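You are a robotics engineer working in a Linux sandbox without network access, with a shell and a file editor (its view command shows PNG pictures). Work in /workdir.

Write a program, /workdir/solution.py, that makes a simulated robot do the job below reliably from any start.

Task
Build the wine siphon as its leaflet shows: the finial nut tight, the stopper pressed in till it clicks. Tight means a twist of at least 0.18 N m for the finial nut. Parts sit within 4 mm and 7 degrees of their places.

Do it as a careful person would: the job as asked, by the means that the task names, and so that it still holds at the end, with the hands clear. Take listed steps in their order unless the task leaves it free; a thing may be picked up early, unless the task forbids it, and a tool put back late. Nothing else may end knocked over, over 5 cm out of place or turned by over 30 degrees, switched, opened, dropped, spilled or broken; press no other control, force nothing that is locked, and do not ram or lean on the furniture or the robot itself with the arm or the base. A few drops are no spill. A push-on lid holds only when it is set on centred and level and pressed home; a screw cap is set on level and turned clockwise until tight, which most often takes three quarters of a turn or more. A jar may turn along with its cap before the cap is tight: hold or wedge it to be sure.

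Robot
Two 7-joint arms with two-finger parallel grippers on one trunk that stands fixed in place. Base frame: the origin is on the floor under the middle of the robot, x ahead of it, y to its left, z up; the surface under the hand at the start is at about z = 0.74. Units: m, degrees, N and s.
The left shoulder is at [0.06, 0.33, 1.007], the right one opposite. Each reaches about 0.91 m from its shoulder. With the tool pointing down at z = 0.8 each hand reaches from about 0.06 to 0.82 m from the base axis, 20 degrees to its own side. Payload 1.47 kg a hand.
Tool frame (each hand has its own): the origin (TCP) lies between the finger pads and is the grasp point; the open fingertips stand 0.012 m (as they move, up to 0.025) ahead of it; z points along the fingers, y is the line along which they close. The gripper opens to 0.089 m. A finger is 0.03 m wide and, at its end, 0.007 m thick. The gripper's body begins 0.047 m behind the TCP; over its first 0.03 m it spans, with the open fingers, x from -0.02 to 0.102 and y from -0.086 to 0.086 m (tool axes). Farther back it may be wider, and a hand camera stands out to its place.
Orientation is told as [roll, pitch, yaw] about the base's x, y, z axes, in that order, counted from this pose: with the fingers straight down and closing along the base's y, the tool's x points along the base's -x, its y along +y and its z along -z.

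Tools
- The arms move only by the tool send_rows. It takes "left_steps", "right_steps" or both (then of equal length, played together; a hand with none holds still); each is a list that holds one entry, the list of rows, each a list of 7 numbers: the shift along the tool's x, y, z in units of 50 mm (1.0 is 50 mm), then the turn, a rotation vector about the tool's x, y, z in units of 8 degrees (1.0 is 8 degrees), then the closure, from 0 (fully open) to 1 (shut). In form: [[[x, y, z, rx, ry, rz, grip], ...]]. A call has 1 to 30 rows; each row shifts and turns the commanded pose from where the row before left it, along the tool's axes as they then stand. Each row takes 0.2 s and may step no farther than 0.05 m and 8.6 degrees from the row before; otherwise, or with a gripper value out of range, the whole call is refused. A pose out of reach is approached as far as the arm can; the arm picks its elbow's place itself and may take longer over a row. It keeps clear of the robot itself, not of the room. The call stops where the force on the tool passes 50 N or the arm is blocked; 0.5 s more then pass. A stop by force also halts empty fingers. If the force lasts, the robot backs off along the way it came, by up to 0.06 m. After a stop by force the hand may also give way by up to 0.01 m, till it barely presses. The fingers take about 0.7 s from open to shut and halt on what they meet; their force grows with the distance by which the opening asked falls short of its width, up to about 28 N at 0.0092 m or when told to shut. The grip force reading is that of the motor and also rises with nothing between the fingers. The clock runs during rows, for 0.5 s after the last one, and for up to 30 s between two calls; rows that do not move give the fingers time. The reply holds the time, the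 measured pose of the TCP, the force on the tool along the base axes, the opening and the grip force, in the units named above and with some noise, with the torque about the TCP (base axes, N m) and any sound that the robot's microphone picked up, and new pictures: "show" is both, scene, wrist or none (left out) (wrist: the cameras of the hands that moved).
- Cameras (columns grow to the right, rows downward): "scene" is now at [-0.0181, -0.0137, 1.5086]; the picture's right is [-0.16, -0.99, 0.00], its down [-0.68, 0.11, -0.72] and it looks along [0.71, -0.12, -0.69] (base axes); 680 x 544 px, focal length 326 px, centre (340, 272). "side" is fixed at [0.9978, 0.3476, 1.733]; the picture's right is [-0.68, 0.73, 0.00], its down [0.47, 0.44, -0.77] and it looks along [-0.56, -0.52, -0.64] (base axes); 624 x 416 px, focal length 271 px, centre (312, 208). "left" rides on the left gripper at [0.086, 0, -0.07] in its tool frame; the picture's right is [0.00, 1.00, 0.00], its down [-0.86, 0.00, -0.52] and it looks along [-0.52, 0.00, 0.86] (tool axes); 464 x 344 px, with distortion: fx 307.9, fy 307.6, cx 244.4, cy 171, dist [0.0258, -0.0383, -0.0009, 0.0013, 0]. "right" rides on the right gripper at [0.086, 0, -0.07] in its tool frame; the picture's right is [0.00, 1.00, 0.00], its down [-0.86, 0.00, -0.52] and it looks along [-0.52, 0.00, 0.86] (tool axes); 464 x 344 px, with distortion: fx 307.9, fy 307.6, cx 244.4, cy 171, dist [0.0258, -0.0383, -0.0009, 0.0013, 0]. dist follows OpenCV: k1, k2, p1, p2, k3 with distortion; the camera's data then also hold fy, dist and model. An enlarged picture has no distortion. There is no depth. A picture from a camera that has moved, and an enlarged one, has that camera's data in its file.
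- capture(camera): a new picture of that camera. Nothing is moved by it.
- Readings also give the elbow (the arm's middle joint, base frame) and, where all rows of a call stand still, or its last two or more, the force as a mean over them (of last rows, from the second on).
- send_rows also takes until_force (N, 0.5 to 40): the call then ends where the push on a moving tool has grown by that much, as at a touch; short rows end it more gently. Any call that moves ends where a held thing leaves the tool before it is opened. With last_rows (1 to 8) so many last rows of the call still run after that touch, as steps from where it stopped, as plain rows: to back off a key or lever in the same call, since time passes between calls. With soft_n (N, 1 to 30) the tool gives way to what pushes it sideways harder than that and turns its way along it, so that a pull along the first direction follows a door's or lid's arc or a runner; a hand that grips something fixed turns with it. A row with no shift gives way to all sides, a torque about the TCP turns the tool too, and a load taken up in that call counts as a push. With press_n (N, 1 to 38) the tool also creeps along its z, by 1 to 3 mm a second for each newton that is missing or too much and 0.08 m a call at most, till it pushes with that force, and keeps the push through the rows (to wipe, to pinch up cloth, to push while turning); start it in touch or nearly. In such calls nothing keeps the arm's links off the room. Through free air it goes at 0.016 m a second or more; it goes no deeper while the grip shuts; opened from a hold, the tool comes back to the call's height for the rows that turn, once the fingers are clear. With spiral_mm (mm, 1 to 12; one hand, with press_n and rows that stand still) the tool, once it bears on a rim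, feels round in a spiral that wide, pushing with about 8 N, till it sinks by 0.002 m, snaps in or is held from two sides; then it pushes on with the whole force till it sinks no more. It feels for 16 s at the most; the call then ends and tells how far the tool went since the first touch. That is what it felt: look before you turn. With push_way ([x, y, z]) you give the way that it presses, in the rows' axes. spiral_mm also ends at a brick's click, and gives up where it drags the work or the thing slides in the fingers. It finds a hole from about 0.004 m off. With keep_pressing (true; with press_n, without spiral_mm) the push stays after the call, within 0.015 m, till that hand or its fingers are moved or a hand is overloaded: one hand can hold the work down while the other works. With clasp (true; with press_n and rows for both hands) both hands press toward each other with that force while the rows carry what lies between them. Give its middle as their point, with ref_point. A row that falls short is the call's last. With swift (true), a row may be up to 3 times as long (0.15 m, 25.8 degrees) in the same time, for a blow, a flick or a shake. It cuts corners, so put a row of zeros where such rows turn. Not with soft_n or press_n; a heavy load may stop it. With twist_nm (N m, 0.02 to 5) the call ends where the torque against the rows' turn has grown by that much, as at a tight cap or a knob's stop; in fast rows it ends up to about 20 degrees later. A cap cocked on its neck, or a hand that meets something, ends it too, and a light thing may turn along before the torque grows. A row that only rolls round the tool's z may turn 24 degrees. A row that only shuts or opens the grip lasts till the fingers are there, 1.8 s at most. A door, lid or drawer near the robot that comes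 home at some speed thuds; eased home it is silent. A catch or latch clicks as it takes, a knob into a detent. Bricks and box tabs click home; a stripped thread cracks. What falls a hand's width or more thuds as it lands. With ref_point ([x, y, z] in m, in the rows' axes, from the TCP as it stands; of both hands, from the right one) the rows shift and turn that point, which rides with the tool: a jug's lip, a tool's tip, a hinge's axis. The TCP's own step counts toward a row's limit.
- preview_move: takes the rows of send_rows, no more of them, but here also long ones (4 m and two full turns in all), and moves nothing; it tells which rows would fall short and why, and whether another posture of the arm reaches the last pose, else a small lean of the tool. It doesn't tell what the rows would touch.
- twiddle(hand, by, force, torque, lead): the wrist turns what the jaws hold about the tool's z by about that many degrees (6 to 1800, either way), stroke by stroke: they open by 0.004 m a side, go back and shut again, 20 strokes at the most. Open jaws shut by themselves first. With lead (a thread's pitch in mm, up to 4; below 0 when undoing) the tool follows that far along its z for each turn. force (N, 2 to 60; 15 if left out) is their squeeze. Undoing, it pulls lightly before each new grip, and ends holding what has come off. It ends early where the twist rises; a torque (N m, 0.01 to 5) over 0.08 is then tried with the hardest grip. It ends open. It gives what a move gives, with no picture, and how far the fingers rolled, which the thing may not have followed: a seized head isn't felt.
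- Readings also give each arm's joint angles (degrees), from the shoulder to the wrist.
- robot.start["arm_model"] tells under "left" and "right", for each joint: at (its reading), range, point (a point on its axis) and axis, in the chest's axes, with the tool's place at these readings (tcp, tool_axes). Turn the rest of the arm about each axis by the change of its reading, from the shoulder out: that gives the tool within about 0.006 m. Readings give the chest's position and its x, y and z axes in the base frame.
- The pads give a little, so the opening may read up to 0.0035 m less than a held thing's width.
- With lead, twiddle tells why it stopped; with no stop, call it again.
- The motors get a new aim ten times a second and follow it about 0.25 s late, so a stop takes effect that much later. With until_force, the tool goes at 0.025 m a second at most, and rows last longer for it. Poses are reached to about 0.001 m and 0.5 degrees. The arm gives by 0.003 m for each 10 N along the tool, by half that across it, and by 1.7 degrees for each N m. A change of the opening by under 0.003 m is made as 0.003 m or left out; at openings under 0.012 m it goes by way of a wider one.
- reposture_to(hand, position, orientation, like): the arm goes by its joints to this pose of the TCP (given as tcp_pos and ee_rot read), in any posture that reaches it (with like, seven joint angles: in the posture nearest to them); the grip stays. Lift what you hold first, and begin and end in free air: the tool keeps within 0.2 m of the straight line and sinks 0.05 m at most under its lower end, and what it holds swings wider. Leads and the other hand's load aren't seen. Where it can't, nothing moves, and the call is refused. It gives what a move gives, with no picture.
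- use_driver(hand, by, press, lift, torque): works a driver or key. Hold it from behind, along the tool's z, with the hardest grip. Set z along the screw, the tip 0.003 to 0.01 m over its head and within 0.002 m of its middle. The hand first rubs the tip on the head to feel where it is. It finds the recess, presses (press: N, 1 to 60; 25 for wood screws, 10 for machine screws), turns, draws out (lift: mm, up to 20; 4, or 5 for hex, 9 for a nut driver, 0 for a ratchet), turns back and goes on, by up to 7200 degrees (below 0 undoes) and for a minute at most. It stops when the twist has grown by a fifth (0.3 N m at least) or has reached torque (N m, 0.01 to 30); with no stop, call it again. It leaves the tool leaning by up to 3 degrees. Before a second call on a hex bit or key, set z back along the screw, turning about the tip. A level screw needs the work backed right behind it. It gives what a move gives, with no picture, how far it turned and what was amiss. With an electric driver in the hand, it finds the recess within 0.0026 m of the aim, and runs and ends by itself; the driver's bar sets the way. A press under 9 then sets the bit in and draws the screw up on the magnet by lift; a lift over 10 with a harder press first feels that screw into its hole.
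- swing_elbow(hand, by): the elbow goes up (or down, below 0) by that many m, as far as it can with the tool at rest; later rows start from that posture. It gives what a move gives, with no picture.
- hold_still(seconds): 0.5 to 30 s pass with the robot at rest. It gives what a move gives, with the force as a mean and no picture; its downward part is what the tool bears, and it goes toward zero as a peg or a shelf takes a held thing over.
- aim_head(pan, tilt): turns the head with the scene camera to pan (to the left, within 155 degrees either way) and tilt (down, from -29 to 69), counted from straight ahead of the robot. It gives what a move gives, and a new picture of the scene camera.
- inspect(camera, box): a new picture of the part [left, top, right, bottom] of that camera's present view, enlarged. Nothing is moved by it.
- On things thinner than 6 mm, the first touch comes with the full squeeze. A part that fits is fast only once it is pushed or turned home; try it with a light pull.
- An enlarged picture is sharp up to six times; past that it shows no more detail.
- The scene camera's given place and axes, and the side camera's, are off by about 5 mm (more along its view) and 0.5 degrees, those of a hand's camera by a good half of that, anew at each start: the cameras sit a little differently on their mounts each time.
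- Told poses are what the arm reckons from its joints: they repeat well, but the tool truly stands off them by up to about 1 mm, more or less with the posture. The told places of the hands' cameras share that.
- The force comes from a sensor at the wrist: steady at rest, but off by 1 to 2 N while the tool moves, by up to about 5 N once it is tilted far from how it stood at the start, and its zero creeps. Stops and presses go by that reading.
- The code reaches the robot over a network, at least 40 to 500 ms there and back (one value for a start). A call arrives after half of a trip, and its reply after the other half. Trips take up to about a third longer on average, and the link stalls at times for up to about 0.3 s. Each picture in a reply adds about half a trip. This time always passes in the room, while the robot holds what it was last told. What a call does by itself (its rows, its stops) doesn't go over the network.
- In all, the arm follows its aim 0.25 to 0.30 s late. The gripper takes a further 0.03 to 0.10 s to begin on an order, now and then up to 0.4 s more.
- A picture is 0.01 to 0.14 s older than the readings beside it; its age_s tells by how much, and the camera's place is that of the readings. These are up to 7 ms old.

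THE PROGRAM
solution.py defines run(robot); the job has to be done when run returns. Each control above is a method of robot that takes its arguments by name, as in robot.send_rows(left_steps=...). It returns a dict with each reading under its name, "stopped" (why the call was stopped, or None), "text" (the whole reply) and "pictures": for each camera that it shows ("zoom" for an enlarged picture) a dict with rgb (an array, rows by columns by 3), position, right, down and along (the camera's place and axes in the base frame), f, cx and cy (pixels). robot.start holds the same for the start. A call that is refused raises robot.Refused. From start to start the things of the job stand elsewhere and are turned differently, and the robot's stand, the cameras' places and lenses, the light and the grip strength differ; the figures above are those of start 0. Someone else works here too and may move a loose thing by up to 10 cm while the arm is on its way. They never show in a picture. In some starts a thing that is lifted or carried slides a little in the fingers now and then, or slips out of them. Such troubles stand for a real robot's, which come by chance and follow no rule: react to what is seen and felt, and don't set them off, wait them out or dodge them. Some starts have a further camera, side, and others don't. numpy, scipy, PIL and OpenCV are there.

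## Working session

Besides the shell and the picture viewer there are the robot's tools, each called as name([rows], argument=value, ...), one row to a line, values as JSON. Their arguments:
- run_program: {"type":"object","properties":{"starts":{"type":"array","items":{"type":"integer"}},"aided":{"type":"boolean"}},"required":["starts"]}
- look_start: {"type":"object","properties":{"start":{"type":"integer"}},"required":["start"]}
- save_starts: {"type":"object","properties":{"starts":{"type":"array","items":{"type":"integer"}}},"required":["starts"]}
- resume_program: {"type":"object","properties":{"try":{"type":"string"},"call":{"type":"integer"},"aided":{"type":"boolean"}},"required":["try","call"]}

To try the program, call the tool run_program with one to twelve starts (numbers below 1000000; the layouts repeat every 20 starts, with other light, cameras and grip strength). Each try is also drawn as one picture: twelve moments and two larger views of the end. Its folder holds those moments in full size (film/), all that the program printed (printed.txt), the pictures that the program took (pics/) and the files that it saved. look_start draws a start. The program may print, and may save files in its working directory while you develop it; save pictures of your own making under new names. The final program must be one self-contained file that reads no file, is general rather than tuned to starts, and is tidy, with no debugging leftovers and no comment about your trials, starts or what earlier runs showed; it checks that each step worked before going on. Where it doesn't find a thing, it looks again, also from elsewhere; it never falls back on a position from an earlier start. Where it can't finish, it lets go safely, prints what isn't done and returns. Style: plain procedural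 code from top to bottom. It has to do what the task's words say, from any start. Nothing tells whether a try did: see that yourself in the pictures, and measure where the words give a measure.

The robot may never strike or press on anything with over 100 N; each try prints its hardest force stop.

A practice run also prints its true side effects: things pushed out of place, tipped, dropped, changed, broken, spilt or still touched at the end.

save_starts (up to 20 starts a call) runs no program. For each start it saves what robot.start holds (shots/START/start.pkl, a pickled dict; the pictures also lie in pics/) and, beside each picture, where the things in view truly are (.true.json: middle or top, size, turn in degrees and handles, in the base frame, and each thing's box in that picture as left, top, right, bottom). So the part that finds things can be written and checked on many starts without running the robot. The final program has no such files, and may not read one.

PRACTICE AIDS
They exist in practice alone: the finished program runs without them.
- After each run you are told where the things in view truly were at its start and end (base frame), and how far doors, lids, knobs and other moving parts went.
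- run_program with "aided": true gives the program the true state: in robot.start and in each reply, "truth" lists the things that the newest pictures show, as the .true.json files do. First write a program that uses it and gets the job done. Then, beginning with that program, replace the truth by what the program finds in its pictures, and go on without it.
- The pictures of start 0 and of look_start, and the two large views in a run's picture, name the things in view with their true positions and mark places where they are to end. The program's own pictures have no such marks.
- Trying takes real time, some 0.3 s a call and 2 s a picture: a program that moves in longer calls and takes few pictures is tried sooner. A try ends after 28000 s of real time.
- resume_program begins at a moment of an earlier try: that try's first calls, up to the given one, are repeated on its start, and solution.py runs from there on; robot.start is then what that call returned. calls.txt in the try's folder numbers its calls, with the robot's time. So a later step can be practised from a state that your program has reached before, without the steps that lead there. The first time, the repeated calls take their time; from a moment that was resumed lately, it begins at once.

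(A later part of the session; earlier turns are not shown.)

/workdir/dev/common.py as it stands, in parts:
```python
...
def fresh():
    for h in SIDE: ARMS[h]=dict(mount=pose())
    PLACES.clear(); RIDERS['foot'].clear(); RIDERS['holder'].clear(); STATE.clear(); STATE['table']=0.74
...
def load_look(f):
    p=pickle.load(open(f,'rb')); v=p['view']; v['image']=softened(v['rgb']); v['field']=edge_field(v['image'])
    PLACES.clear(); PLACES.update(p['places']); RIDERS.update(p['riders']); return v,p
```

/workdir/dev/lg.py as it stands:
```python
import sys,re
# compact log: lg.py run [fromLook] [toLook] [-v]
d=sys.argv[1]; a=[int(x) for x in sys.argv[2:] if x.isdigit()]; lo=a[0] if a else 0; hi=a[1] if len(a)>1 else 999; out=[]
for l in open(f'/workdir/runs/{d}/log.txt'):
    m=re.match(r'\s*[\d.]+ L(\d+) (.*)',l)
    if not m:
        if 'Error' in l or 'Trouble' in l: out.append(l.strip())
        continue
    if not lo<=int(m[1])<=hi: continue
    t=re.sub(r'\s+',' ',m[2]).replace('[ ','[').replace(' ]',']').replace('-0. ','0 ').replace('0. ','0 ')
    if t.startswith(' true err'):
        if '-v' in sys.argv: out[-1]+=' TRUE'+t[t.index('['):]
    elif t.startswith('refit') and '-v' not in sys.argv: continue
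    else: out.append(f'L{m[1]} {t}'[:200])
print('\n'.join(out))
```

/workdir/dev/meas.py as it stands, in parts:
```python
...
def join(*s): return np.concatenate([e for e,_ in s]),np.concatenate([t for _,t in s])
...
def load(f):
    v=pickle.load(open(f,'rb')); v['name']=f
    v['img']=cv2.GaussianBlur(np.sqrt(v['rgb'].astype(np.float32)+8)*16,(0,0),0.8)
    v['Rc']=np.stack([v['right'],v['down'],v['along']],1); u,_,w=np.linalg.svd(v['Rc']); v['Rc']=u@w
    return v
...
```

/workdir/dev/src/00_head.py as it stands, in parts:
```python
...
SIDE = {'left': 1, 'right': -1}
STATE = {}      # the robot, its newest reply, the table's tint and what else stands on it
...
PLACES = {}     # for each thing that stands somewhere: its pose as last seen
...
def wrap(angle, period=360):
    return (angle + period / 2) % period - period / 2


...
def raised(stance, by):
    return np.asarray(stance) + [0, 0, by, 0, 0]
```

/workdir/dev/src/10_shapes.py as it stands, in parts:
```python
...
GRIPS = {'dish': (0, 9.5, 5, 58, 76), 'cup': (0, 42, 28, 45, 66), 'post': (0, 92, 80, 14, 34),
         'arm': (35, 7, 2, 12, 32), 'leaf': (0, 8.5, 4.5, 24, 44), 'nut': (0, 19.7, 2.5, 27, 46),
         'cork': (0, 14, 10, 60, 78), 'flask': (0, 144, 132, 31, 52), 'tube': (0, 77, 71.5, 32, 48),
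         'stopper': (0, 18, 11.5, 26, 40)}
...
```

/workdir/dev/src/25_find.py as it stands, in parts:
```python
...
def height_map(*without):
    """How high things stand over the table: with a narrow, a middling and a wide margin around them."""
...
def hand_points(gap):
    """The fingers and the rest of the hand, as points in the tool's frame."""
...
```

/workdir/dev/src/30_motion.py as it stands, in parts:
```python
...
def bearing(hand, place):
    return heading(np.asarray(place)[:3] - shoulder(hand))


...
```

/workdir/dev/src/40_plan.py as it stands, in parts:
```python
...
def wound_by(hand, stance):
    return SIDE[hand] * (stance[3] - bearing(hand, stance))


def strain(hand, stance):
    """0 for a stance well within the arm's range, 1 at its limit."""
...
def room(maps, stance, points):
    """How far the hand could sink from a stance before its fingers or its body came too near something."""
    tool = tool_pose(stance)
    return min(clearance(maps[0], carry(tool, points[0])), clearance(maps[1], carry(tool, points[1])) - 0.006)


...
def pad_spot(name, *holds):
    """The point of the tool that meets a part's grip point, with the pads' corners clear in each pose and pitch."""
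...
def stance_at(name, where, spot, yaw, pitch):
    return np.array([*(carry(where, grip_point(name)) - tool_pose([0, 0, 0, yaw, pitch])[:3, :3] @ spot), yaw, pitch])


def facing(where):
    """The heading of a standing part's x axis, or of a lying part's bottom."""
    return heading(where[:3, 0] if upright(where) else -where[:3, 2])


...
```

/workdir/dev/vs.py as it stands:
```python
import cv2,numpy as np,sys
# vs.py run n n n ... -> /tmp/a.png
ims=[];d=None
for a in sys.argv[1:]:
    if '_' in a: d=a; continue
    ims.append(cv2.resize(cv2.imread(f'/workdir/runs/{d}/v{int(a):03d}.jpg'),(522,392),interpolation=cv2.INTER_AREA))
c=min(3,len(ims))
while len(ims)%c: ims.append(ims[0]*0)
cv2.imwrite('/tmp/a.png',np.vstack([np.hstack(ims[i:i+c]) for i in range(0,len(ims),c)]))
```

View /tmp/a.png

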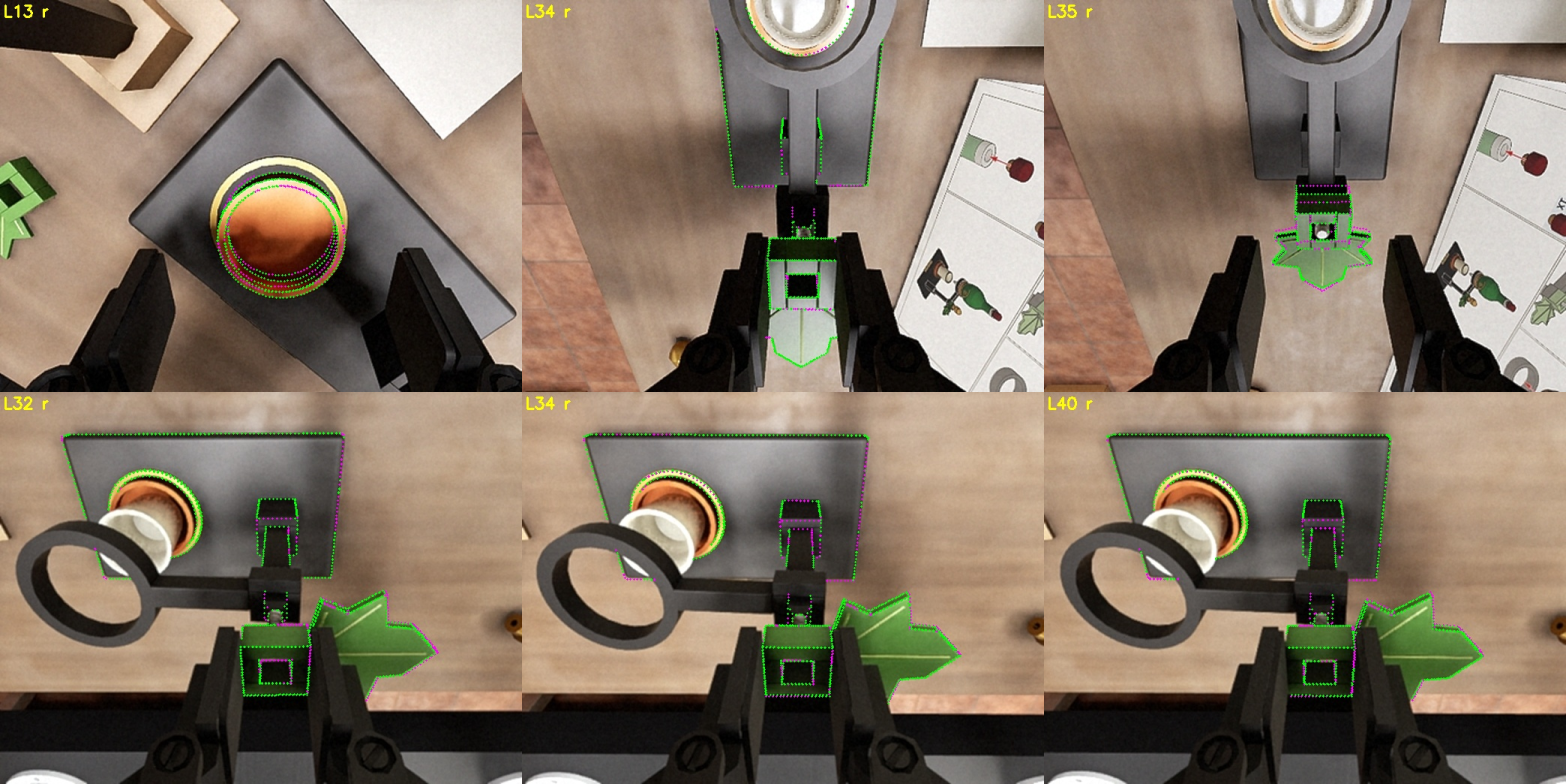

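```bash
cd /workdir; cat > dev/st.py <<'E'
import sys,re,glob,collections
S=collections.defaultdict(list);T=collections.defaultdict(list);F=[]
for d in sorted(sum((glob.glob(f'/workdir/runs/{a}*') for a in sys.argv[1:]),[])):
    cur=None;sh=[];n=collections.Counter()
    for l in open(d+'/log.txt'):
        m=re.match(r'\s*[\d.]+ L(\d+) (.*)',l)
        if not m: continue
        t=m[2].replace('[',' ').replace(']',' ').split()
        if not t: continue
        if t[0]=='insert': cur=t[1]; sh=[]; n[cur]+=1
        if t[0]=='lower' and cur: sh.append(t[3])
        if t[0]=='sits' and cur==t[1]:
            S[cur].append(f"{sh[-1]}"+(f"({n[cur]})" if n[cur]>1 else '')); T[cur].append(f"{t[2]}/{float(t[5]):.1f}/{t[6]}"); cur=None
for k in S: print(k,'short',' '.join(S[k])); print('    share/z/lean',' '.join(T[k]))
E
python3 dev/st.py 016 017; grep -h " find " runs/017_*/log.txt | grep -v " L8 " | awk '{print $4}' | sort | uniq -c;  for s in 40 41 43 44 45 46 47 48 49 50 51 52; do echo $s $(grep " plan " runs/017_start$s/log.txt | awk '{print $4}' | uniq -c | awk '{printf "%s%s ", $2, ($1>1?"*"$1:"")}'); done
```

```text
dish short -0.1 -0.2 -0.5 0.0 0.2 0.7 2.2 0.4 -0.3 -0.6 0.0 0.5 -0.4 -0.1
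    share/z/lean 0.88/0.0/0.2 0.86/0.0/0.2 0.83/0.0/0.2 0.87/-0.0/0.1 0.88/-0.0/0.2 0.86/0.0/0.2 0.83/2.2/4.3 0.82/0.0/0.2 0.89/-0.0/0.1 0.82/0.0/0.2 0.85/0.0/0.5 0.87/0.0/0.2 0.86/0.0/0.3 0.88/-0.0/0.1
cup short 0.3 1.0 -0.4 -0.1 0.8 0.4 1.4 0.1 0.4 -0.2 0.1 1.7 0.4 -0.2
    share/z/lean 0.74/-0.0/0.6 0.73/0.0/0.4 0.76/-0.0/0.7 0.71/-0.0/0.5 0.74/-0.0/0.3 0.74/-0.0/0.5 0.74/0.0/2.9 0.73/0.0/0.7 0.8/0.0/0.6 0.7/0.0/0.3 0.75/0.0/0.7 0.81/0.0/0.6 0.73/-0.0/0.5 0.71/-0.0/0.6
post short 0.6 0.9 0.0 0.9 0.8 0.2 -0.3 0.4 0.0 0.3 0.8 0.6 -0.1 -0.1
    share/z/lean 0.8/-0.0/0.4 0.71/0.0/0.1 0.75/-0.0/0.3 0.69/-0.0/0.1 0.78/0.0/0.6 0.76/-0.0/0.3 0.62/0.0/0.4 0.6/0.0/0.4 0.72/-0.0/0.3 0.79/0.0/0.3 0.79/0.0/0.4 0.72/-0.0/0.4 0.76/-0.0/0.0 0.67/-0.0/0.2
arm short -0.0 1.2 0.6 1.0 1.4 1.0 1.4 0.4 0.6 0.9 0.9 1.1 1.3
    share/z/lean 0.81/-0.0/4.3 0.81/0.0/3.9 0.74/0.0/3.3 0.82/0.0/4.0 0.79/-0.0/3.5 0.75/-0.0/4.2 0.79/0.0/4.2 0.77/0.0/3.8 0.81/0.0/3.9 0.79/0.0/3.9 0.82/0.0/4.3 0.78/-0.0/4.2 0.82/0.1/3.6
leaf short 1.3 1.9 2.2 0.8 2.3(2) 2.2 2.3 1.3 2.5(6) 2.6 2.3 0.8(2) 2.4(2)
    share/z/lean 0.65/0.1/12.7 0.72/0.1/11.5 0.66/0.1/12.3 0.66/0.1/12.3 0.66/0.1/12.0 0.71/0.1/12.4 0.76/4.2/13.2 0.71/0.0/3.9 0.64/0.1/11.8 0.72/0.1/11.4 0.65/0.1/11.7 0.77/0.0/10.9 0.77/0.1/12.0
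nut short -3.8 0.1 0.3(40) 0.3 0.3 -0.3(2) 0.7
    share/z/lean 0.69/-0.0/0.4 0.7/-0.0/0.2 0.67/-0.0/0.3 0.78/-0.0/0.2 0.65/-0.0/0.4 0.76/-0.0/0.1 0.73/-0.0/0.5
cork short -0.1 0.3 0.5 -0.0 -0.2 0.5
    share/z/lean 0.91/-0.0/0.5 0.9/0.0/0.8 0.91/0.0/0.5 0.91/-0.0/0.8 0.88/-0.0/0.8 0.91/0.0/0.5
flask short 0.1 0.5 0.2 -0.5 0.6 0.5
    share/z/lean 0.75/-0.0/0.4 0.59/0.0/0.8 0.74/-0.0/0.5 0.6/0.0/0.6 0.72/-0.0/0.6 0.72/0.0/0.6
tube short 0.0 0.3 -0.4 0.3 0.8
    share/z/lean 0.87/0.0/0.2 0.78/-0.0/0.4 0.94/0.0/0.3 0.89/0.0/0.3 0.9/-0.0/0.4
stopper short -0.4 -0.3 -0.7 -0.4
    share/z/lean 0.88/-0.1/0.2 0.89/-0.1/0.1 0.86/-2.9/2.6 0.87/-0.1/0.2
     10 arm
      9 cork
      1 cup
      1 dish
    100 foot
     37 leaf
     16 nut
40 dish*2 cup post arm leaf nut*2 cork flask tube*10
41 dish cup post arm*2 leaf nut
43 dish cup post arm leaf nut
44 dish cup post arm leaf nut
45 dish cup*2 post arm leaf
46 dish cup post arm leaf nut*9 cork*10
47 dish cup post arm leaf*2 nut*2 cork flask tube stopper
48 dish cup post arm leaf nut*2 cork flask tube stopper*10
49 dish cup post arm leaf
50 dish cup post
51 dish cup post arm leaf nut*2 cork flask tube stopper
52 dish cup post arm leaf nut*2 cork flask tube stopper
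```

```bash
cd /workdir; python3 dev/lg.py 017_start46 36 72 | cut -c1-150 | grep -v "find\|insert" | head -52
```

```text
L36 lower 3 True -0.3 [-0.1 0.2 1.1]
L37 plan nut right [0.522 -0.378 0.771 -60 0.] [0.68 -0.14 0.919 -45.045 0.] [0 0 11.7]
L39 gripped nut 0.0268 [0.1 0.1 1.7 0.1 -0.2] [-0.1 -0.4 0.5]
L41 lower 3 True 3.8 [0 -0.1 1.2]
L41 lower 3.5 True 3.8 [0.1 -0.1 1.1]
L43 lower 3 True 4.0 [-0.1 -0.2 1.3]
L43 lower 3.5 True 4.0 [-0.3 -0.2 1.4]
L45 lower 3 True 4.0 [0 -0.1 1.4]
L45 lower 3.5 True 4.0 [-0.1 -0.1 1.4]
L47 lower 3 True 4.0 [-0.3 0.1 1.]
L47 lower 3.5 True 4.0 [0.1 0 1.1]
L49 lower 3 True 4.0 [-0.2 0.1 0.9]
L49 lower 3.5 True 3.9 [0 -0.2 1.2]
L49 TROUBLE nut the nut does not go into its place
L50 lower 3 True 0.4 [-0.1 0.1 0.9]
L51 plan nut right [0.519 -0.378 0.771 -60 0.] [0.681 -0.14 0.919 -59.928 0.] [0 0 11.7]
L53 gripped nut 0.0268 [-0.1 0 1.1 0.3 -0.1] [0 -0.7 0.6]
L55 lower 3 True 3.6 [-0.1 -0.1 1.3]
L55 lower 3.5 True 3.6 [-0.1 -0.1 1.3]
L57 lower 3 True 3.8 [-0.2 0.1 1.2]
L57 lower 3.5 True 3.8 [-0.4 0.2 1.4]
L59 lower 3 True 3.9 [0 0.1 1.2]
L59 lower 3.5 True 3.9 [-0.3 0.1 1.5]
L61 lower 3 True 3.4 [-0.5 -0.2 0.9]
L61 lower 3.5 True 3.5 [-0.4 -0.1 1.3]
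L63 lower 3 True 3.7 [0.1 0.1 1.1]
L63 lower 3.5 True 3.7 [0 0.2 1.3]
L63 TROUBLE nut the nut does not go into its place
L64 lower 3 True 0.1 [0.1 0.3 1.]
L65 plan nut right [0.519 -0.378 0.771 -60 0.] [0.682 -0.141 0.919 -59.992 0.] [0 0 11.7]
L67 gripped nut 0.0268 [0 -0.2 0.7 -0.2 -0.1] [-0.3 -0.8 0.6]
L69 lower 3 True 4.0 [-0.1 0 1.2]
L69 lower 3.5 True 4.0 [-0.1 0 1.5]
L71 lower 3 True 3.8 [-0.2 -0.1 1.2]
L71 lower 3.5 True 3.8 [0.2 -0.1 1.1]
raise Trouble(f'the {name} could not be set in its place')
<run_path>.Trouble: the cork could not be set in its place
```

```bash
cd /workdir; python3 dev/lg.py 017_start46 40 45 -v | grep "refit" | cut -c1-130; echo; python3 dev/lg.py 017_start46 150 160 -v | cut -c1-150 | head -40; python3 dev/vs.py 017_start46 41 43 55 156 157 158
```

```text
L40 refit nut 0.69 [0.4 0.2 0.1] [-0.2 -0.3 -0.] TRUE[-0.3 0.8 0.5] tilt 0.6 0
L40 refit nut 0.69 [0.8 -0.2 -0.4] [-0.3 -0.3 -0.2] TRUE[0.1 0.4 0.] tilt 0.6 0
L40 refit foot 0.59 [0.1 1. 0.] [0 0 -0.1] TRUE[0.3 0.9 0.] tilt 0.0 0
L40 refit post 0.5 [-0.1 0.6 -0.] [-0.1 0 -0.4] TRUE[0.1 0.4 -0.5] tilt 0.3 1
L41 refit nut 0.6 [0.3 0.2 0.] [0.2 0 0.] TRUE[-0.4 0.9 0.5] tilt 0.6 1
L41 refit nut 0.6 [0.7 -0.1 -0.4] [0.2 0.1 0.] TRUE[-0.1 0.6 0.1] tilt 0.6 1
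L41 refit foot 0.62 [0 0.1 0.] [0 0 0.2] TRUE[0.3 0.9 0.] tilt 0.0 0
L41 refit foot 0.61 [0 0 0.] [0 0 0.1] TRUE[0.3 0.9 0.] tilt 0.0 0
L41 refit post 0.52 [1.8 -1.5 0.] [-0.1 0.1 -0.7] TRUE[1.9 -1.2 -0.5] tilt 0.4 1
L42 refit nut 0.7 [0.6 0.3 0.2] [-0.2 -0.2 -0.] TRUE[-0.2 1.3 0.] tilt 0.5 0
L42 refit nut 0.7 [0.9 0 -0.2] [-0.3 -0.2 -0.1] TRUE[0.1 1. -0.4] tilt 0.6 0
L42 refit foot 0.6 [0.1 0.1 0.] [0 0 -0.] TRUE[0.4 1. 0.] tilt 0.0 0
L42 refit post 0.45 [-0.2 0.3 -0.] [0 0 -0.4] TRUE[1.7 -0.8 -0.5] tilt 0.5 1
L43 refit nut 0.61 [0.3 0.1 0.1] [0.1 0.1 -0.] TRUE[-0.1 0.9 0.1] tilt 0.5 1
L43 refit nut 0.61 [0.7 -0.3 -0.4] [0.2 0.2 -0.] TRUE[0.3 0.5 -0.4] tilt 0.6 1
L43 refit foot 0.6 [0.1 -0.2 0.] [0 0 -0.1] TRUE[0.5 0.8 0.] tilt 0.0 0
L43 refit foot 0.59 [-0.1 -0.1 0.] [0 0 0.] TRUE[0.3 0.9 0.] tilt 0.0 0
L43 refit post 0.48 [0 -0.2 0.] [0 0 -0.5] TRUE[1.7 -1.1 -0.5] tilt 0.4 1
L44 refit nut 0.7 [0 0.2 -0.2] [-0.2 -0.2 -0.] TRUE[-0.2 0.5 -0.3] tilt 0.5 0
L44 refit nut 0.7 [0.5 -0.2 -0.8] [-0.2 -0.3 -0.2] TRUE[0.3 0.1 -0.9] tilt 0.6 0
L44 refit foot 0.59 [-0.3 0.2 0.] [0 0 -0.] TRUE[0 1.1 0.] tilt 0.0 0
L44 refit post 0.49 [-1.4 1.2 0.] [0 0 -0.3] TRUE[0 0.3 -0.5] tilt 0.4 1
L45 refit nut 0.61 [0.4 0.4 -0.1] [0 -0.1 -0.] TRUE[-0.4 0.7 0.] tilt 0.3 0
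L45 refit nut 0.61 [0.8 0.1 -0.5] [-0.1 0 -0.2] TRUE[0 0.4 -0.4] tilt 0.3 0
L45 refit foot 0.61 [0.4 -0.1 0.] [0 0 0.2] TRUE[0.4 0.9 0.] tilt 0.0 0
L45 refit foot 0.6 [0.2 -0.1 0.] [0 0 0.2] TRUE[0.2 1. 0.] tilt 0.0 0
L45 refit post 0.54 [1.3 -1. 0.] [-0.1 0.1 -0.3] TRUE[1.7 -0.9 -0.5] tilt 0.5 1

L150 refit cork 0.84 [-0.4 -0.5 0.] [0 0 0.] TRUE[-0.3 0.2 0.] tilt 0.0 0
L150 refit cork 0.79 [-0.3 -0.4 0.] [0 0 0.] TRUE[-0.2 0.3 0.] tilt 0.0 0
L150 gripped cork 0.06 [0.3 -0.5 0.2 0.3 -0.3] [-0.5 -1. 0.8]
L151 refit cork 0.83 [0.2 -0.4 0.2] [-0.1 0.2 -0.] TRUE[0.5 0.3 0.4] tilt 0.3 1
L151 refit cork 0.83 [0.4 -0.2 0.7] [-0.1 0.2 -0.1] TRUE[0.6 0.5 0.9] tilt 0.4 1
L151 refit foot 0.63 [0.1 -0.9 0.] [0 0 -0.] TRUE[0.3 0 -0.] tilt 0.0 0
L151 refit arm 0.65 [-0.6 -1.9 0.] [0.1 0 -0.1] TRUE[-1.4 -3.1 -6.6] tilt 5.7 0
L152 refit cork 0.86 [0.1 -0.6 0.4] [0 0 -0.] TRUE[-0.3 -0.3 0.4] tilt 0.3 1
L152 refit cork 0.86 [0.2 -0.4 0.9] [0.2 -0.1 -0.2] TRUE[-0.1 -0.1 0.9] tilt 0.4 1
L152 refit foot 0.69 [0 -0.6 0.] [0 0 0.3] TRUE[0.3 -0.6 -0.] tilt 0.0 0
L152 refit foot 0.62 [0 -0.2 0.] [0 0 0.2] TRUE[0.3 -0.2 -0.] tilt 0.0 0
L152 refit arm 0.5 [-0.4 0.2 0.] [0.2 0 0.2] TRUE[-1.6 -3. -6.7] tilt 5.5 0
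L152 insert cork
L152 lower 3 True 9.6 [0 -0.1 0.7]
L152 lower 3.5 True 9.6 [-0.1 0.1 0.8]
L153 refit cork 0.82 [0.2 -0.4 0.2] [-0.7 0.5 -0.] TRUE[0.5 0.2 -0.3] tilt 0.8 1
L153 refit cork 0.82 [0.3 -0.2 0.5] [-0.8 0.6 -0.2] TRUE[0.6 0.3 -0.] tilt 1.0 1
L153 refit foot 0.67 [-0.2 -0.2 0.] [0 0 -0.2] TRUE[0.1 -0.4 -0.] tilt 0.0 0
L153 refit arm 0.65 [-0.4 -0.3 0.] [0.1 -0.1 0.1] TRUE[-1.2 -3.5 -6.8] tilt 5.3 0
L154 refit cork 0.85 [0.2 -0.3 0.1] [-0.6 0.3 -0.] TRUE[0.1 -0.2 -0.2] tilt 0.2 0
L154 refit cork 0.85 [0.4 0 0.5] [-0.7 0.4 -0.2] TRUE[0.3 0 0.3] tilt 0.1 0
L154 refit foot 0.72 [0.3 0 0.] [0 0 0.3] TRUE[0.4 -0.4 -0.] tilt 0.0 0
L154 refit foot 0.64 [0.2 0.3 0.] [0 0 0.1] TRUE[0.3 -0.1 -0.] tilt 0.0 0
L154 refit arm 0.52 [-0.6 -0.2 0.] [0.3 0 0.4] TRUE[-1.3 -3.4 -7.] tilt 5.1 0
L154 insert cork
L154 lower 3 True 9.9 [0.2 0.2 0.3]
L154 lower 3.5 True 9.9 [-0.4 0.2 0.5]
L155 refit cork 0.83 [0.4 -0.4 0.2] [-1.1 0.6 -0.] TRUE[-0.3 0.6 0.5] tilt 0.7 1
L155 refit cork 0.83 [0.5 -0.2 0.6] [-1.3 0.8 -0.2] TRUE[-0.1 0.8 0.9] tilt 1.0 1
L155 refit foot 0.67 [0 0.1 0.] [0 0 -0.1] TRUE[0.3 0 -0.] tilt 0.0 0
L155 refit arm 0.67 [0.1 -0.4 -0.] [0.2 -0.1 0.4] TRUE[-1. -2.7 -7.1] tilt 4.9 0
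L156 refit cork 0.85 [0.5 -0.4 0.2] [-0.9 0.5 -0.] TRUE[-0.2 -0.6 -0.1] tilt 0.3 0
L156 refit cork 0.85 [0.6 -0.1 0.7] [-1.1 0.6 -0.1] TRUE[-0.1 -0.3 0.5] tilt 0.3 0
L156 refit foot 0.7 [0 -0.5 0.] [0 0 0.] TRUE[0.3 -0.6 -0.] tilt 0.0 0
L156 refit foot 0.62 [0 -0.1 0.] [0 0 -0.1] TRUE[0.3 -0.1 -0.] tilt 0.0 0
L156 refit arm 0.51 [-0.4 0.2 0.] [0.3 0 0.1] TRUE[-1.4 -2.5 -7.2] tilt 4.6 0
L156 TROUBLE cork the right hand falls short of [0.674 -0.05 0.898 -120.039 -13.046]
L157 refit cork 0.3 [-0.1 -0.5 0.3] [-0.1 -0.1 -0.] TRUE[-0.7 -1.9 0.1] tilt 0.1 14
L157 refit cork 0.91 [0.5 0.3 0.3] [12.4 -6.9 0.2] TRUE[0.5 -0.1 0.3] tilt 14.1 14
L157 SLID
```

View /tmp/a.png

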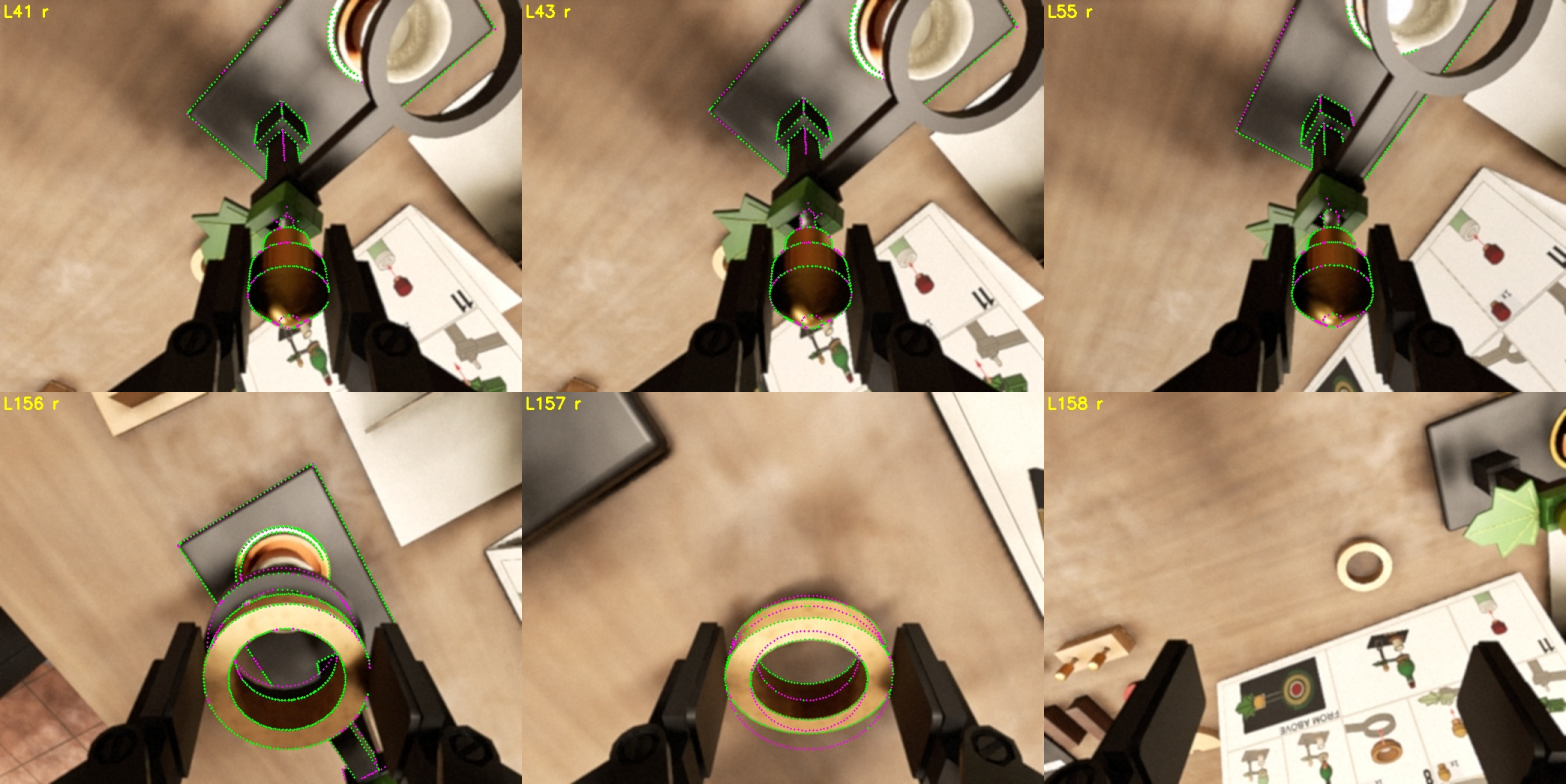

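```bash
cd /workdir/dev; cat > /tmp/t.py <<'E'
exec(open('/workdir/dev/common.py').read())
for d in sorted(glob.glob('/workdir/runs/01[67]_*')):
    seen=set(); out=[]
    for f in sorted(glob.glob(d+'/v*.pkl'))[20:75]:
        p=pickle.load(open(f,'rb')); h=p['holds']; t=p['truth']
        if h in ('arm','leaf','nut','cork','stopper') and h not in seen and 'post' in t and (h!='nut' or p['view']['tool'][2,3]>0.9):
            seen.add(h); k={'cork':'nut','stopper':'tube'}.get(h,'post'); e=(np.array(t[k]['centre'])-t['foot']['centre'])*1000
            out.append(f"{h}:{k} {e[0]:.1f},{e[1]:.1f} t{t[k]['tilt']}")
    print(d[-2:],' | '.join(out))
print(t['post'])
E
python3 /tmp/t.py; cat > /tmp/t2.py <<'E'
exec(open('/workdir/dev/common.py').read())
def world(d,n):
    fresh(); P,STATE['foreign'],STATE['free'],STATE['wood']=pickle.load(open(f'/workdir/runs/{d}/world2.pkl','rb')); load_look(f'/workdir/runs/{d}/v{n:03d}.pkl')
ims=[]
for d,n,name in (('017_start50',23,'arm'),('017_start49',33,'nut'),('017_start43',33,'nut'),('017_start44',33,'nut')):
    world(d,n); h=height_map(); im=cv2.applyColorMap(np.clip(h[0]*900,0,255).astype(np.uint8),cv2.COLORMAP_JET); ims.append(im[::-1,::-1][60:380])
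    h=height_map(name); w=PLACES[name]; print(d,name,w[:3,3],round(facing(w))); pts=hand_points(GRIPS[name][4]/1000)
    for off in (0,180):
        row=[]
        for p in (0,12,-12,22,-22,35,-35,45,-45,-55):
            spot=pad_spot(name,(w,p))
            if spot is None: continue
            hand='right'; s=stance_at(name,w,spot,facing(w)+off,p); wound=SIDE[hand]*(s[3]-bearing(hand,s)); s[3]+=SIDE[hand]*(wrap(wound-157)+157-wound)
            row.append(f"{p}:{max(strain(hand,s),strain(hand,raised(s,.07))):.1f}/{room(h,s,pts)*1000:.0f}")
        print('  ',off,round(wound_by(hand,s)),' '.join(row))
cv2.imwrite('/tmp/a.png',np.vstack([np.hstack(ims[:2]),np.hstack(ims[2:])]))
E
python3 /tmp/t2.py; grep -h "preview\| plan nut" ../runs/017_start4[34]/log.txt | cut -c1-220 | head
```

```text
t2 arm:post 0.0,-50.0 t0 | leaf:post 0.0,-49.0 t1 | nut:post 0.0,-49.0 t1 | cork:nut -1.0,-48.0 t1 | stopper:tube -1.0,41.0 t1
21 arm:post 0.0,-50.0 t0 | leaf:post 0.0,-49.0 t1
40 arm:post 0.0,-50.0 t0 | leaf:post 0.0,-49.0 t1 | nut:post 0.0,-49.0 t1 | cork:nut 0.0,-49.0 t1
41 arm:post 0.0,-50.0 t0 | leaf:post 0.0,-49.0 t1
43 arm:post 0.0,-50.0 t0 | leaf:post 0.0,-49.0 t1
44 arm:post 0.0,-50.0 t0 | leaf:post 0.0,-49.0 t1
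45 arm:post 0.0,-50.0 t0 | leaf:post 0.0,-49.0 t1
46 arm:post 0.0,-50.0 t0 | leaf:post 0.0,-49.0 t1 | nut:post 0.0,-49.0 t1
47 arm:post 0.0,-50.0 t0 | leaf:post 0.0,-49.0 t1 | nut:post 0.0,-49.0 t1 | cork:nut 0.0,-48.0 t1 | stopper:tube 2.0,40.0 t1
48 arm:post 0.0,-50.0 t0 | leaf:post 0.0,-49.0 t1 | nut:post 0.0,-49.0 t1 | cork:nut 0.0,-48.0 t1
49 arm:post 0.0,-50.0 t0 | leaf:post 0.0,-49.0 t1
50 
51 arm:post 0.0,-50.0 t0 | leaf:post 0.0,-49.0 t1 | nut:post 0.0,-49.0 t1 | cork:nut 0.0,-49.0 t0 | stopper:tube 1.0,42.0 t1
52 arm:post 0.0,-50.0 t0 | leaf:post 0.0,-49.0 t1 | nut:post 0.0,-49.0 t1 | cork:nut 0.0,-49.0 t1 | stopper:tube 1.0,43.0 t1
{'name': 'square iron post', 'centre': [0.58, -0.039, 0.824], 'size': [0.014, 0.014, 0.135], 'yaw': -90.0, 'tilt': 1, 'foot_top_z': [0.756, 0.891]}
017_start50 arm [ 0.48 -0.29  0.74] -143
   0 146 0:0.0/2 12:0.0/3 -12:0.0/3 22:0.0/2 -22:0.0/2 35:0.0/-37 -35:0.0/2 45:0.0/-97 -45:0.0/2 -55:0.1/2
   180 328 0:2.2/2 12:2.2/3 -12:2.2/3 22:2.2/2 -22:2.2/2 35:2.2/2 -35:2.2/2 45:2.2/-13 -45:2.2/-97 -55:2.2/-159
017_start49 nut [ 0.66 -0.2   0.75] -16
   0 29 0:0.5/-88 12:0.5/-89 -12:0.5/-85 22:0.5/-91 -22:0.7/-81 35:0.5/-96 -35:1.4/-85 45:0.5/-101 -45:1.9/-144 -55:2.4/-196
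   180 210 0:0.0/-88 12:0.2/-85 -12:0.0/-89 22:0.7/-81 -22:0.0/-91 35:1.4/-139 -35:0.0/-96 45:1.9/-176 -45:0.0/-101 -55:0.0/-107
017_start43 nut [ 0.42 -0.28  0.75] -107
   0 115 0:0.0/4 12:0.0/4 -12:0.0/4 22:0.0/4 -22:0.0/4 35:0.0/-131 -35:0.0/4 45:0.0/-152 -45:0.0/4 -55:0.0/4
   180 299 0:1.0/4 12:1.0/4 -12:1.0/4 22:0.9/4 -22:1.0/4 35:0.9/4 -35:1.0/-131 45:0.9/-13 -45:1.1/-152 -55:1.1/-167
017_start44 nut [ 0.49 -0.43  0.75] -81
   0 69 0:0.0/4 12:0.0/4 -12:0.0/4 22:0.0/4 -22:0.0/4 35:0.0/-9 -35:0.0/4 45:0.0/-31 -45:0.0/4 -55:0.0/4
   180 252 0:0.0/4 12:0.0/4 -12:0.0/4 22:0.0/4 -22:0.0/4 35:0.0/4 -35:0.0/4 45:0.0/-13 -45:0.0/4 -55:0.0/-22
 338.4 L35 plan nut right [   0.422   -0.266    0.768 -106.564    0.   ] [   0.37    -0.29     0.768 -180.       0.   ] [ 0.   0.  14.9]
 415.0 L38 END real 748 {'send_rows': 414, 'reposture_to': 5, 'inspect': 58, 'preview_move': 22, 'hold_still': 29} cpu 60
 282.1 L33 plan nut right [  0.488  -0.41    0.768 -81.29    0.   ] [   0.37    -0.44     0.768 -180.       0.   ] [ 0.   0.  14.9]
 360.2 L36 END real 655 {'send_rows': 330, 'inspect': 55, 'preview_move': 26, 'hold_still': 26} cpu 61
```

View /tmp/a.png

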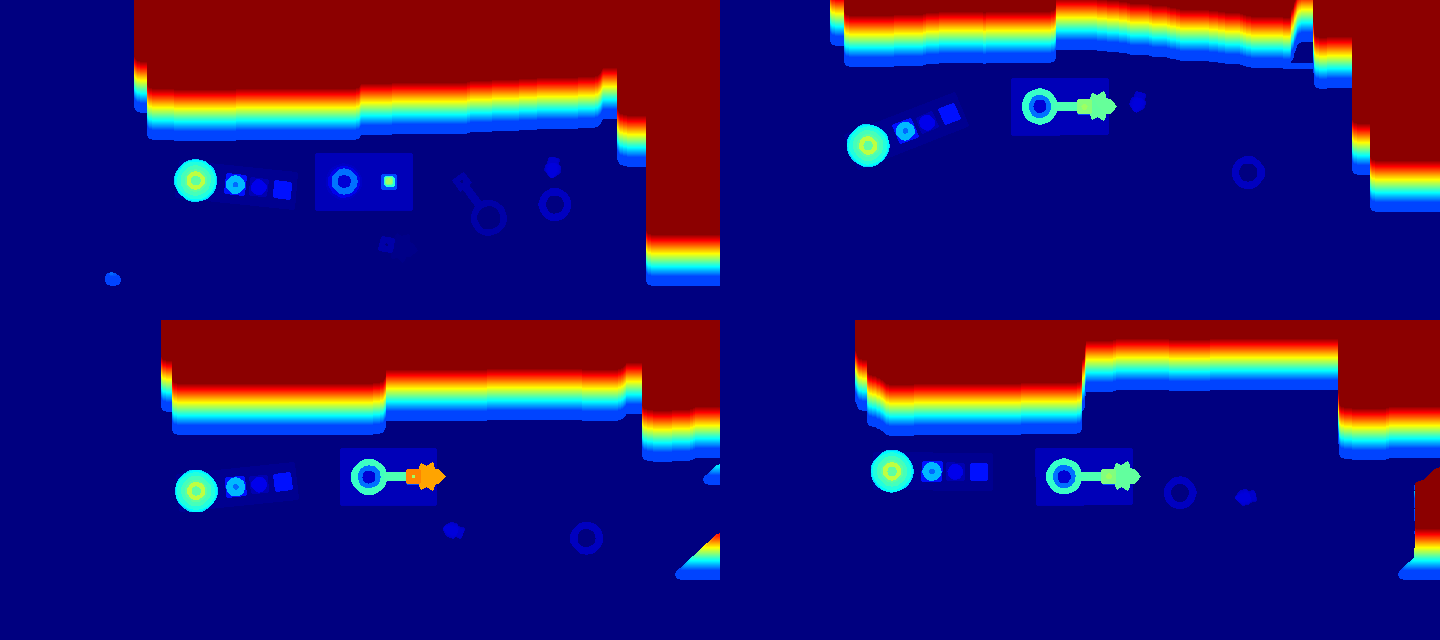

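```bash
cd /workdir; for a in "43 21 22" "48 36 36" "50 16 17" "51 33 34" "41 25 27"; do set -- $a; echo == $1; python3 dev/lg.py 017_start$1 $2 $3 -v | grep -v "refit foot\|insert" | cut -c1-135 | head -9; done; grep -n -B3 -A3 "left the tool" runs/017_start41/calls.txt | cut -c1-200 | head -12; python3 - <<'E'
import pickle
s=pickle.load(open('/workdir/shots/0/start.pkl','rb')); print([j['range'] for j in s['arm_model']['right']['joints']] if 'joints' in s['arm_model']['right'] else s['arm_model']['right'])
E
```

```text
== 43
L21 refit post 0.76 [-0.2 -0.2 0.3] [-0.2 -0.1 -0.] TRUE[0.5 -1. -0.7] tilt 0.1 0
L21 refit post 0.83 [-0.3 -0.5 1.3] [0.3 -0.1 -0.2] TRUE[0.5 -1. 0.3] tilt 0.6 0
L21 SLID
L22 refit post 0.81 [-0.3 0.1 -0.1] [0 0.1 0.] TRUE[0.1 -1.3 1.2] tilt 0.1 0
L22 refit post 0.81 [-0.3 -0.1 -0.3] [0 0.1 -0.] TRUE[0.1 -1.5 1.] tilt 0.2 0
L22 lower 3 True 37.8 [-0.3 -0.3 0.]
L22 lower 3.5 True 14.6 [1.2 -1.1 -1.1]
L22 lower 6.75 True 1.5 [0.4 -0.3 -1.9]
L22 lower 10 True 0.8 [-0.8 -1.2 1.6]
== 48
L36 refit nut 0.6 [1.4 -0.6 -0.4] [0.1 0 -0.] TRUE[1. -0.3 0.6] tilt 0.6 1
L36 refit nut 0.7 [1.8 -0.8 1.] [5.2 7.4 0.1] TRUE[1.2 -0.3 2.1] tilt 9.6 1
L36 SLID
L36 lower 3 True 3.0 [-0.2 0 1.4]
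L36 lower 3.5 True 2.9 [0.2 0 1.]
raise Trouble(f'the {name} could not be set in its place')
<run_path>.Trouble: the stopper could not be set in its place
== 50
L16 refit cup 0.21 [-0.2 0.3 -0.2] [0.6 0.1 -0.] TRUE[1.1 -0.6 6.5] tilt 0.7 4
L16 refit cup 0.68 [-0.2 0 -6.9] [3.7 1. 0.1] TRUE[0.9 0.2 -0.2] tilt 4.1 4
L16 SLID
L16 refit dish 0.79 [0 -0.1 0.] [0 0 -0.] TRUE[-0.4 0.2 0.] tilt 0.2 0
L17 refit cup 0.66 [-0.2 0 -0.2] [0.1 0.2 0.] TRUE[0.9 -0.5 -0.2] tilt 3.6 3
L17 refit cup 0.66 [-0.1 0.1 -0.3] [0.2 0.2 0.1] TRUE[0.9 -0.4 -0.3] tilt 3.7 3
L17 refit dish 0.79 [0.1 0 0.] [0 0 0.] TRUE[-0.3 0.2 0.] tilt 0.2 0
L17 lower 3 True 1.7 [0.2 -0.1 0.4]
L17 lower 3.5 True 1.7 [0.1 -0.1 0.7]
== 51
L33 refit leaf 0.56 [-0.3 -0.1 -0.2] [1. 0 -0.3] TRUE[-0.7 -1.4 3.8] tilt 0.6 7
L33 refit leaf 0.69 [-0.4 0.4 -1.4] [7.2 0.1 -0.1] TRUE[-0.8 -0.5 -0.2] tilt 6.8 7
L33 SLID
L33 refit post 0.0 [0 0 0.] [0 0 0.] TRUE[-0.5 0.5 -0.5] tilt 0.1 1
L34 refit leaf 0.69 [0.2 0 -0.] [0.4 0 0.1] TRUE[-0.7 0.3 -0.1] tilt 0.3 0
L34 refit leaf 0.68 [0.1 0.2 -0.4] [1.2 -0.4 0.2] TRUE[-0.8 0.5 -0.9] tilt 1.2 0
L34 refit post 0.0 [0 0 0.] [0 0 0.] TRUE[-0.4 -0.1 -0.5] tilt 0.1 1
L34 lower 3 True 1.9 [-0.1 0.6 1.3]
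L34 lower 3.5 True 1.9 [-0.1 0.5 1.6]
== 41
L25 refit arm 0.8 [0.2 0.1 0.] [0 0 0.] TRUE[0 0.6 0.] tilt 0.0 0
L25 refit arm 0.79 [0.1 0 0.] [0 0 -0.] TRUE[-0.1 0.6 0.] tilt 0.0 0
L25 gripped arm 0.0122 [0.4 -0.1 0.3 0.2 -0.5] [0 0.4 0.5]
L25 STOP send_rows stopped in row 7 (right hand): the held thing left the tool; the commanded pose is now the measured one
L25 TROUBLE arm the right hand was stopped: stopped in row 7 (right hand): the held thing left the tool; the commanded pose is now the 
L26 find arm [[1.09, 0.76], [0.77, 0.54], [0.76, 0.53]] [0.5678 -0.2749 0.74]
L26 plan arm right [0.575 -0.24 0.767 -100.89 0.] [0.53 -0.003 0.884 -90.075 0.] [-1. 0 20.4]
L27 refit arm 0.8 [-0.3 0.3 0.] [0 0 -0.1] TRUE[0 1. 0.] tilt 0.0 0
raise Trouble(f'the {name} could not be set in its place')
{'at': [85.71, -37.08, -52.77, 112.81, -28.71, 91.56, -141.56], 'range': [[-175.0, 175.0], [-116.0, 118.0], [-175.0, 175.0], [-3.0, 181.0], [-175.0, 175.0], [-95.0, 178.0], [-175.0, 175.0]], 'point': [[0.06, -0.33, 0.0], [0.06, -0.33, 0.0], [0.0468, -0.5062, 0.2337], [0.0904, -0.484, 0.2529], [0.3801, -0.3013, 0.3301], [0.3801, -0.3013, 0.3301], [0.4396, -0.254, 0.2331]], 'axis': [[0.0, 0.0, 1.0], [-0.9972, 0.0748, 0.0], [-0.0451, -0.6013, 0.7978], [-0.5559, 0.6786, 0.4801], [0.7826, 0.6219, 0.0271], [-0.6222, 0.7829, -0.0001], [-0.0001, -0.0002, -1.0]], 'slides': [False, False, False, False, False, False, False], 'tcp': [0.4396, -0.2541, 0.0833], 'tool_axes': [[-1.0, -0.0007, 0.0001], [-0.0007, 1.0, -0.0002], [-0.0001, -0.0002, -1.0]]}
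```

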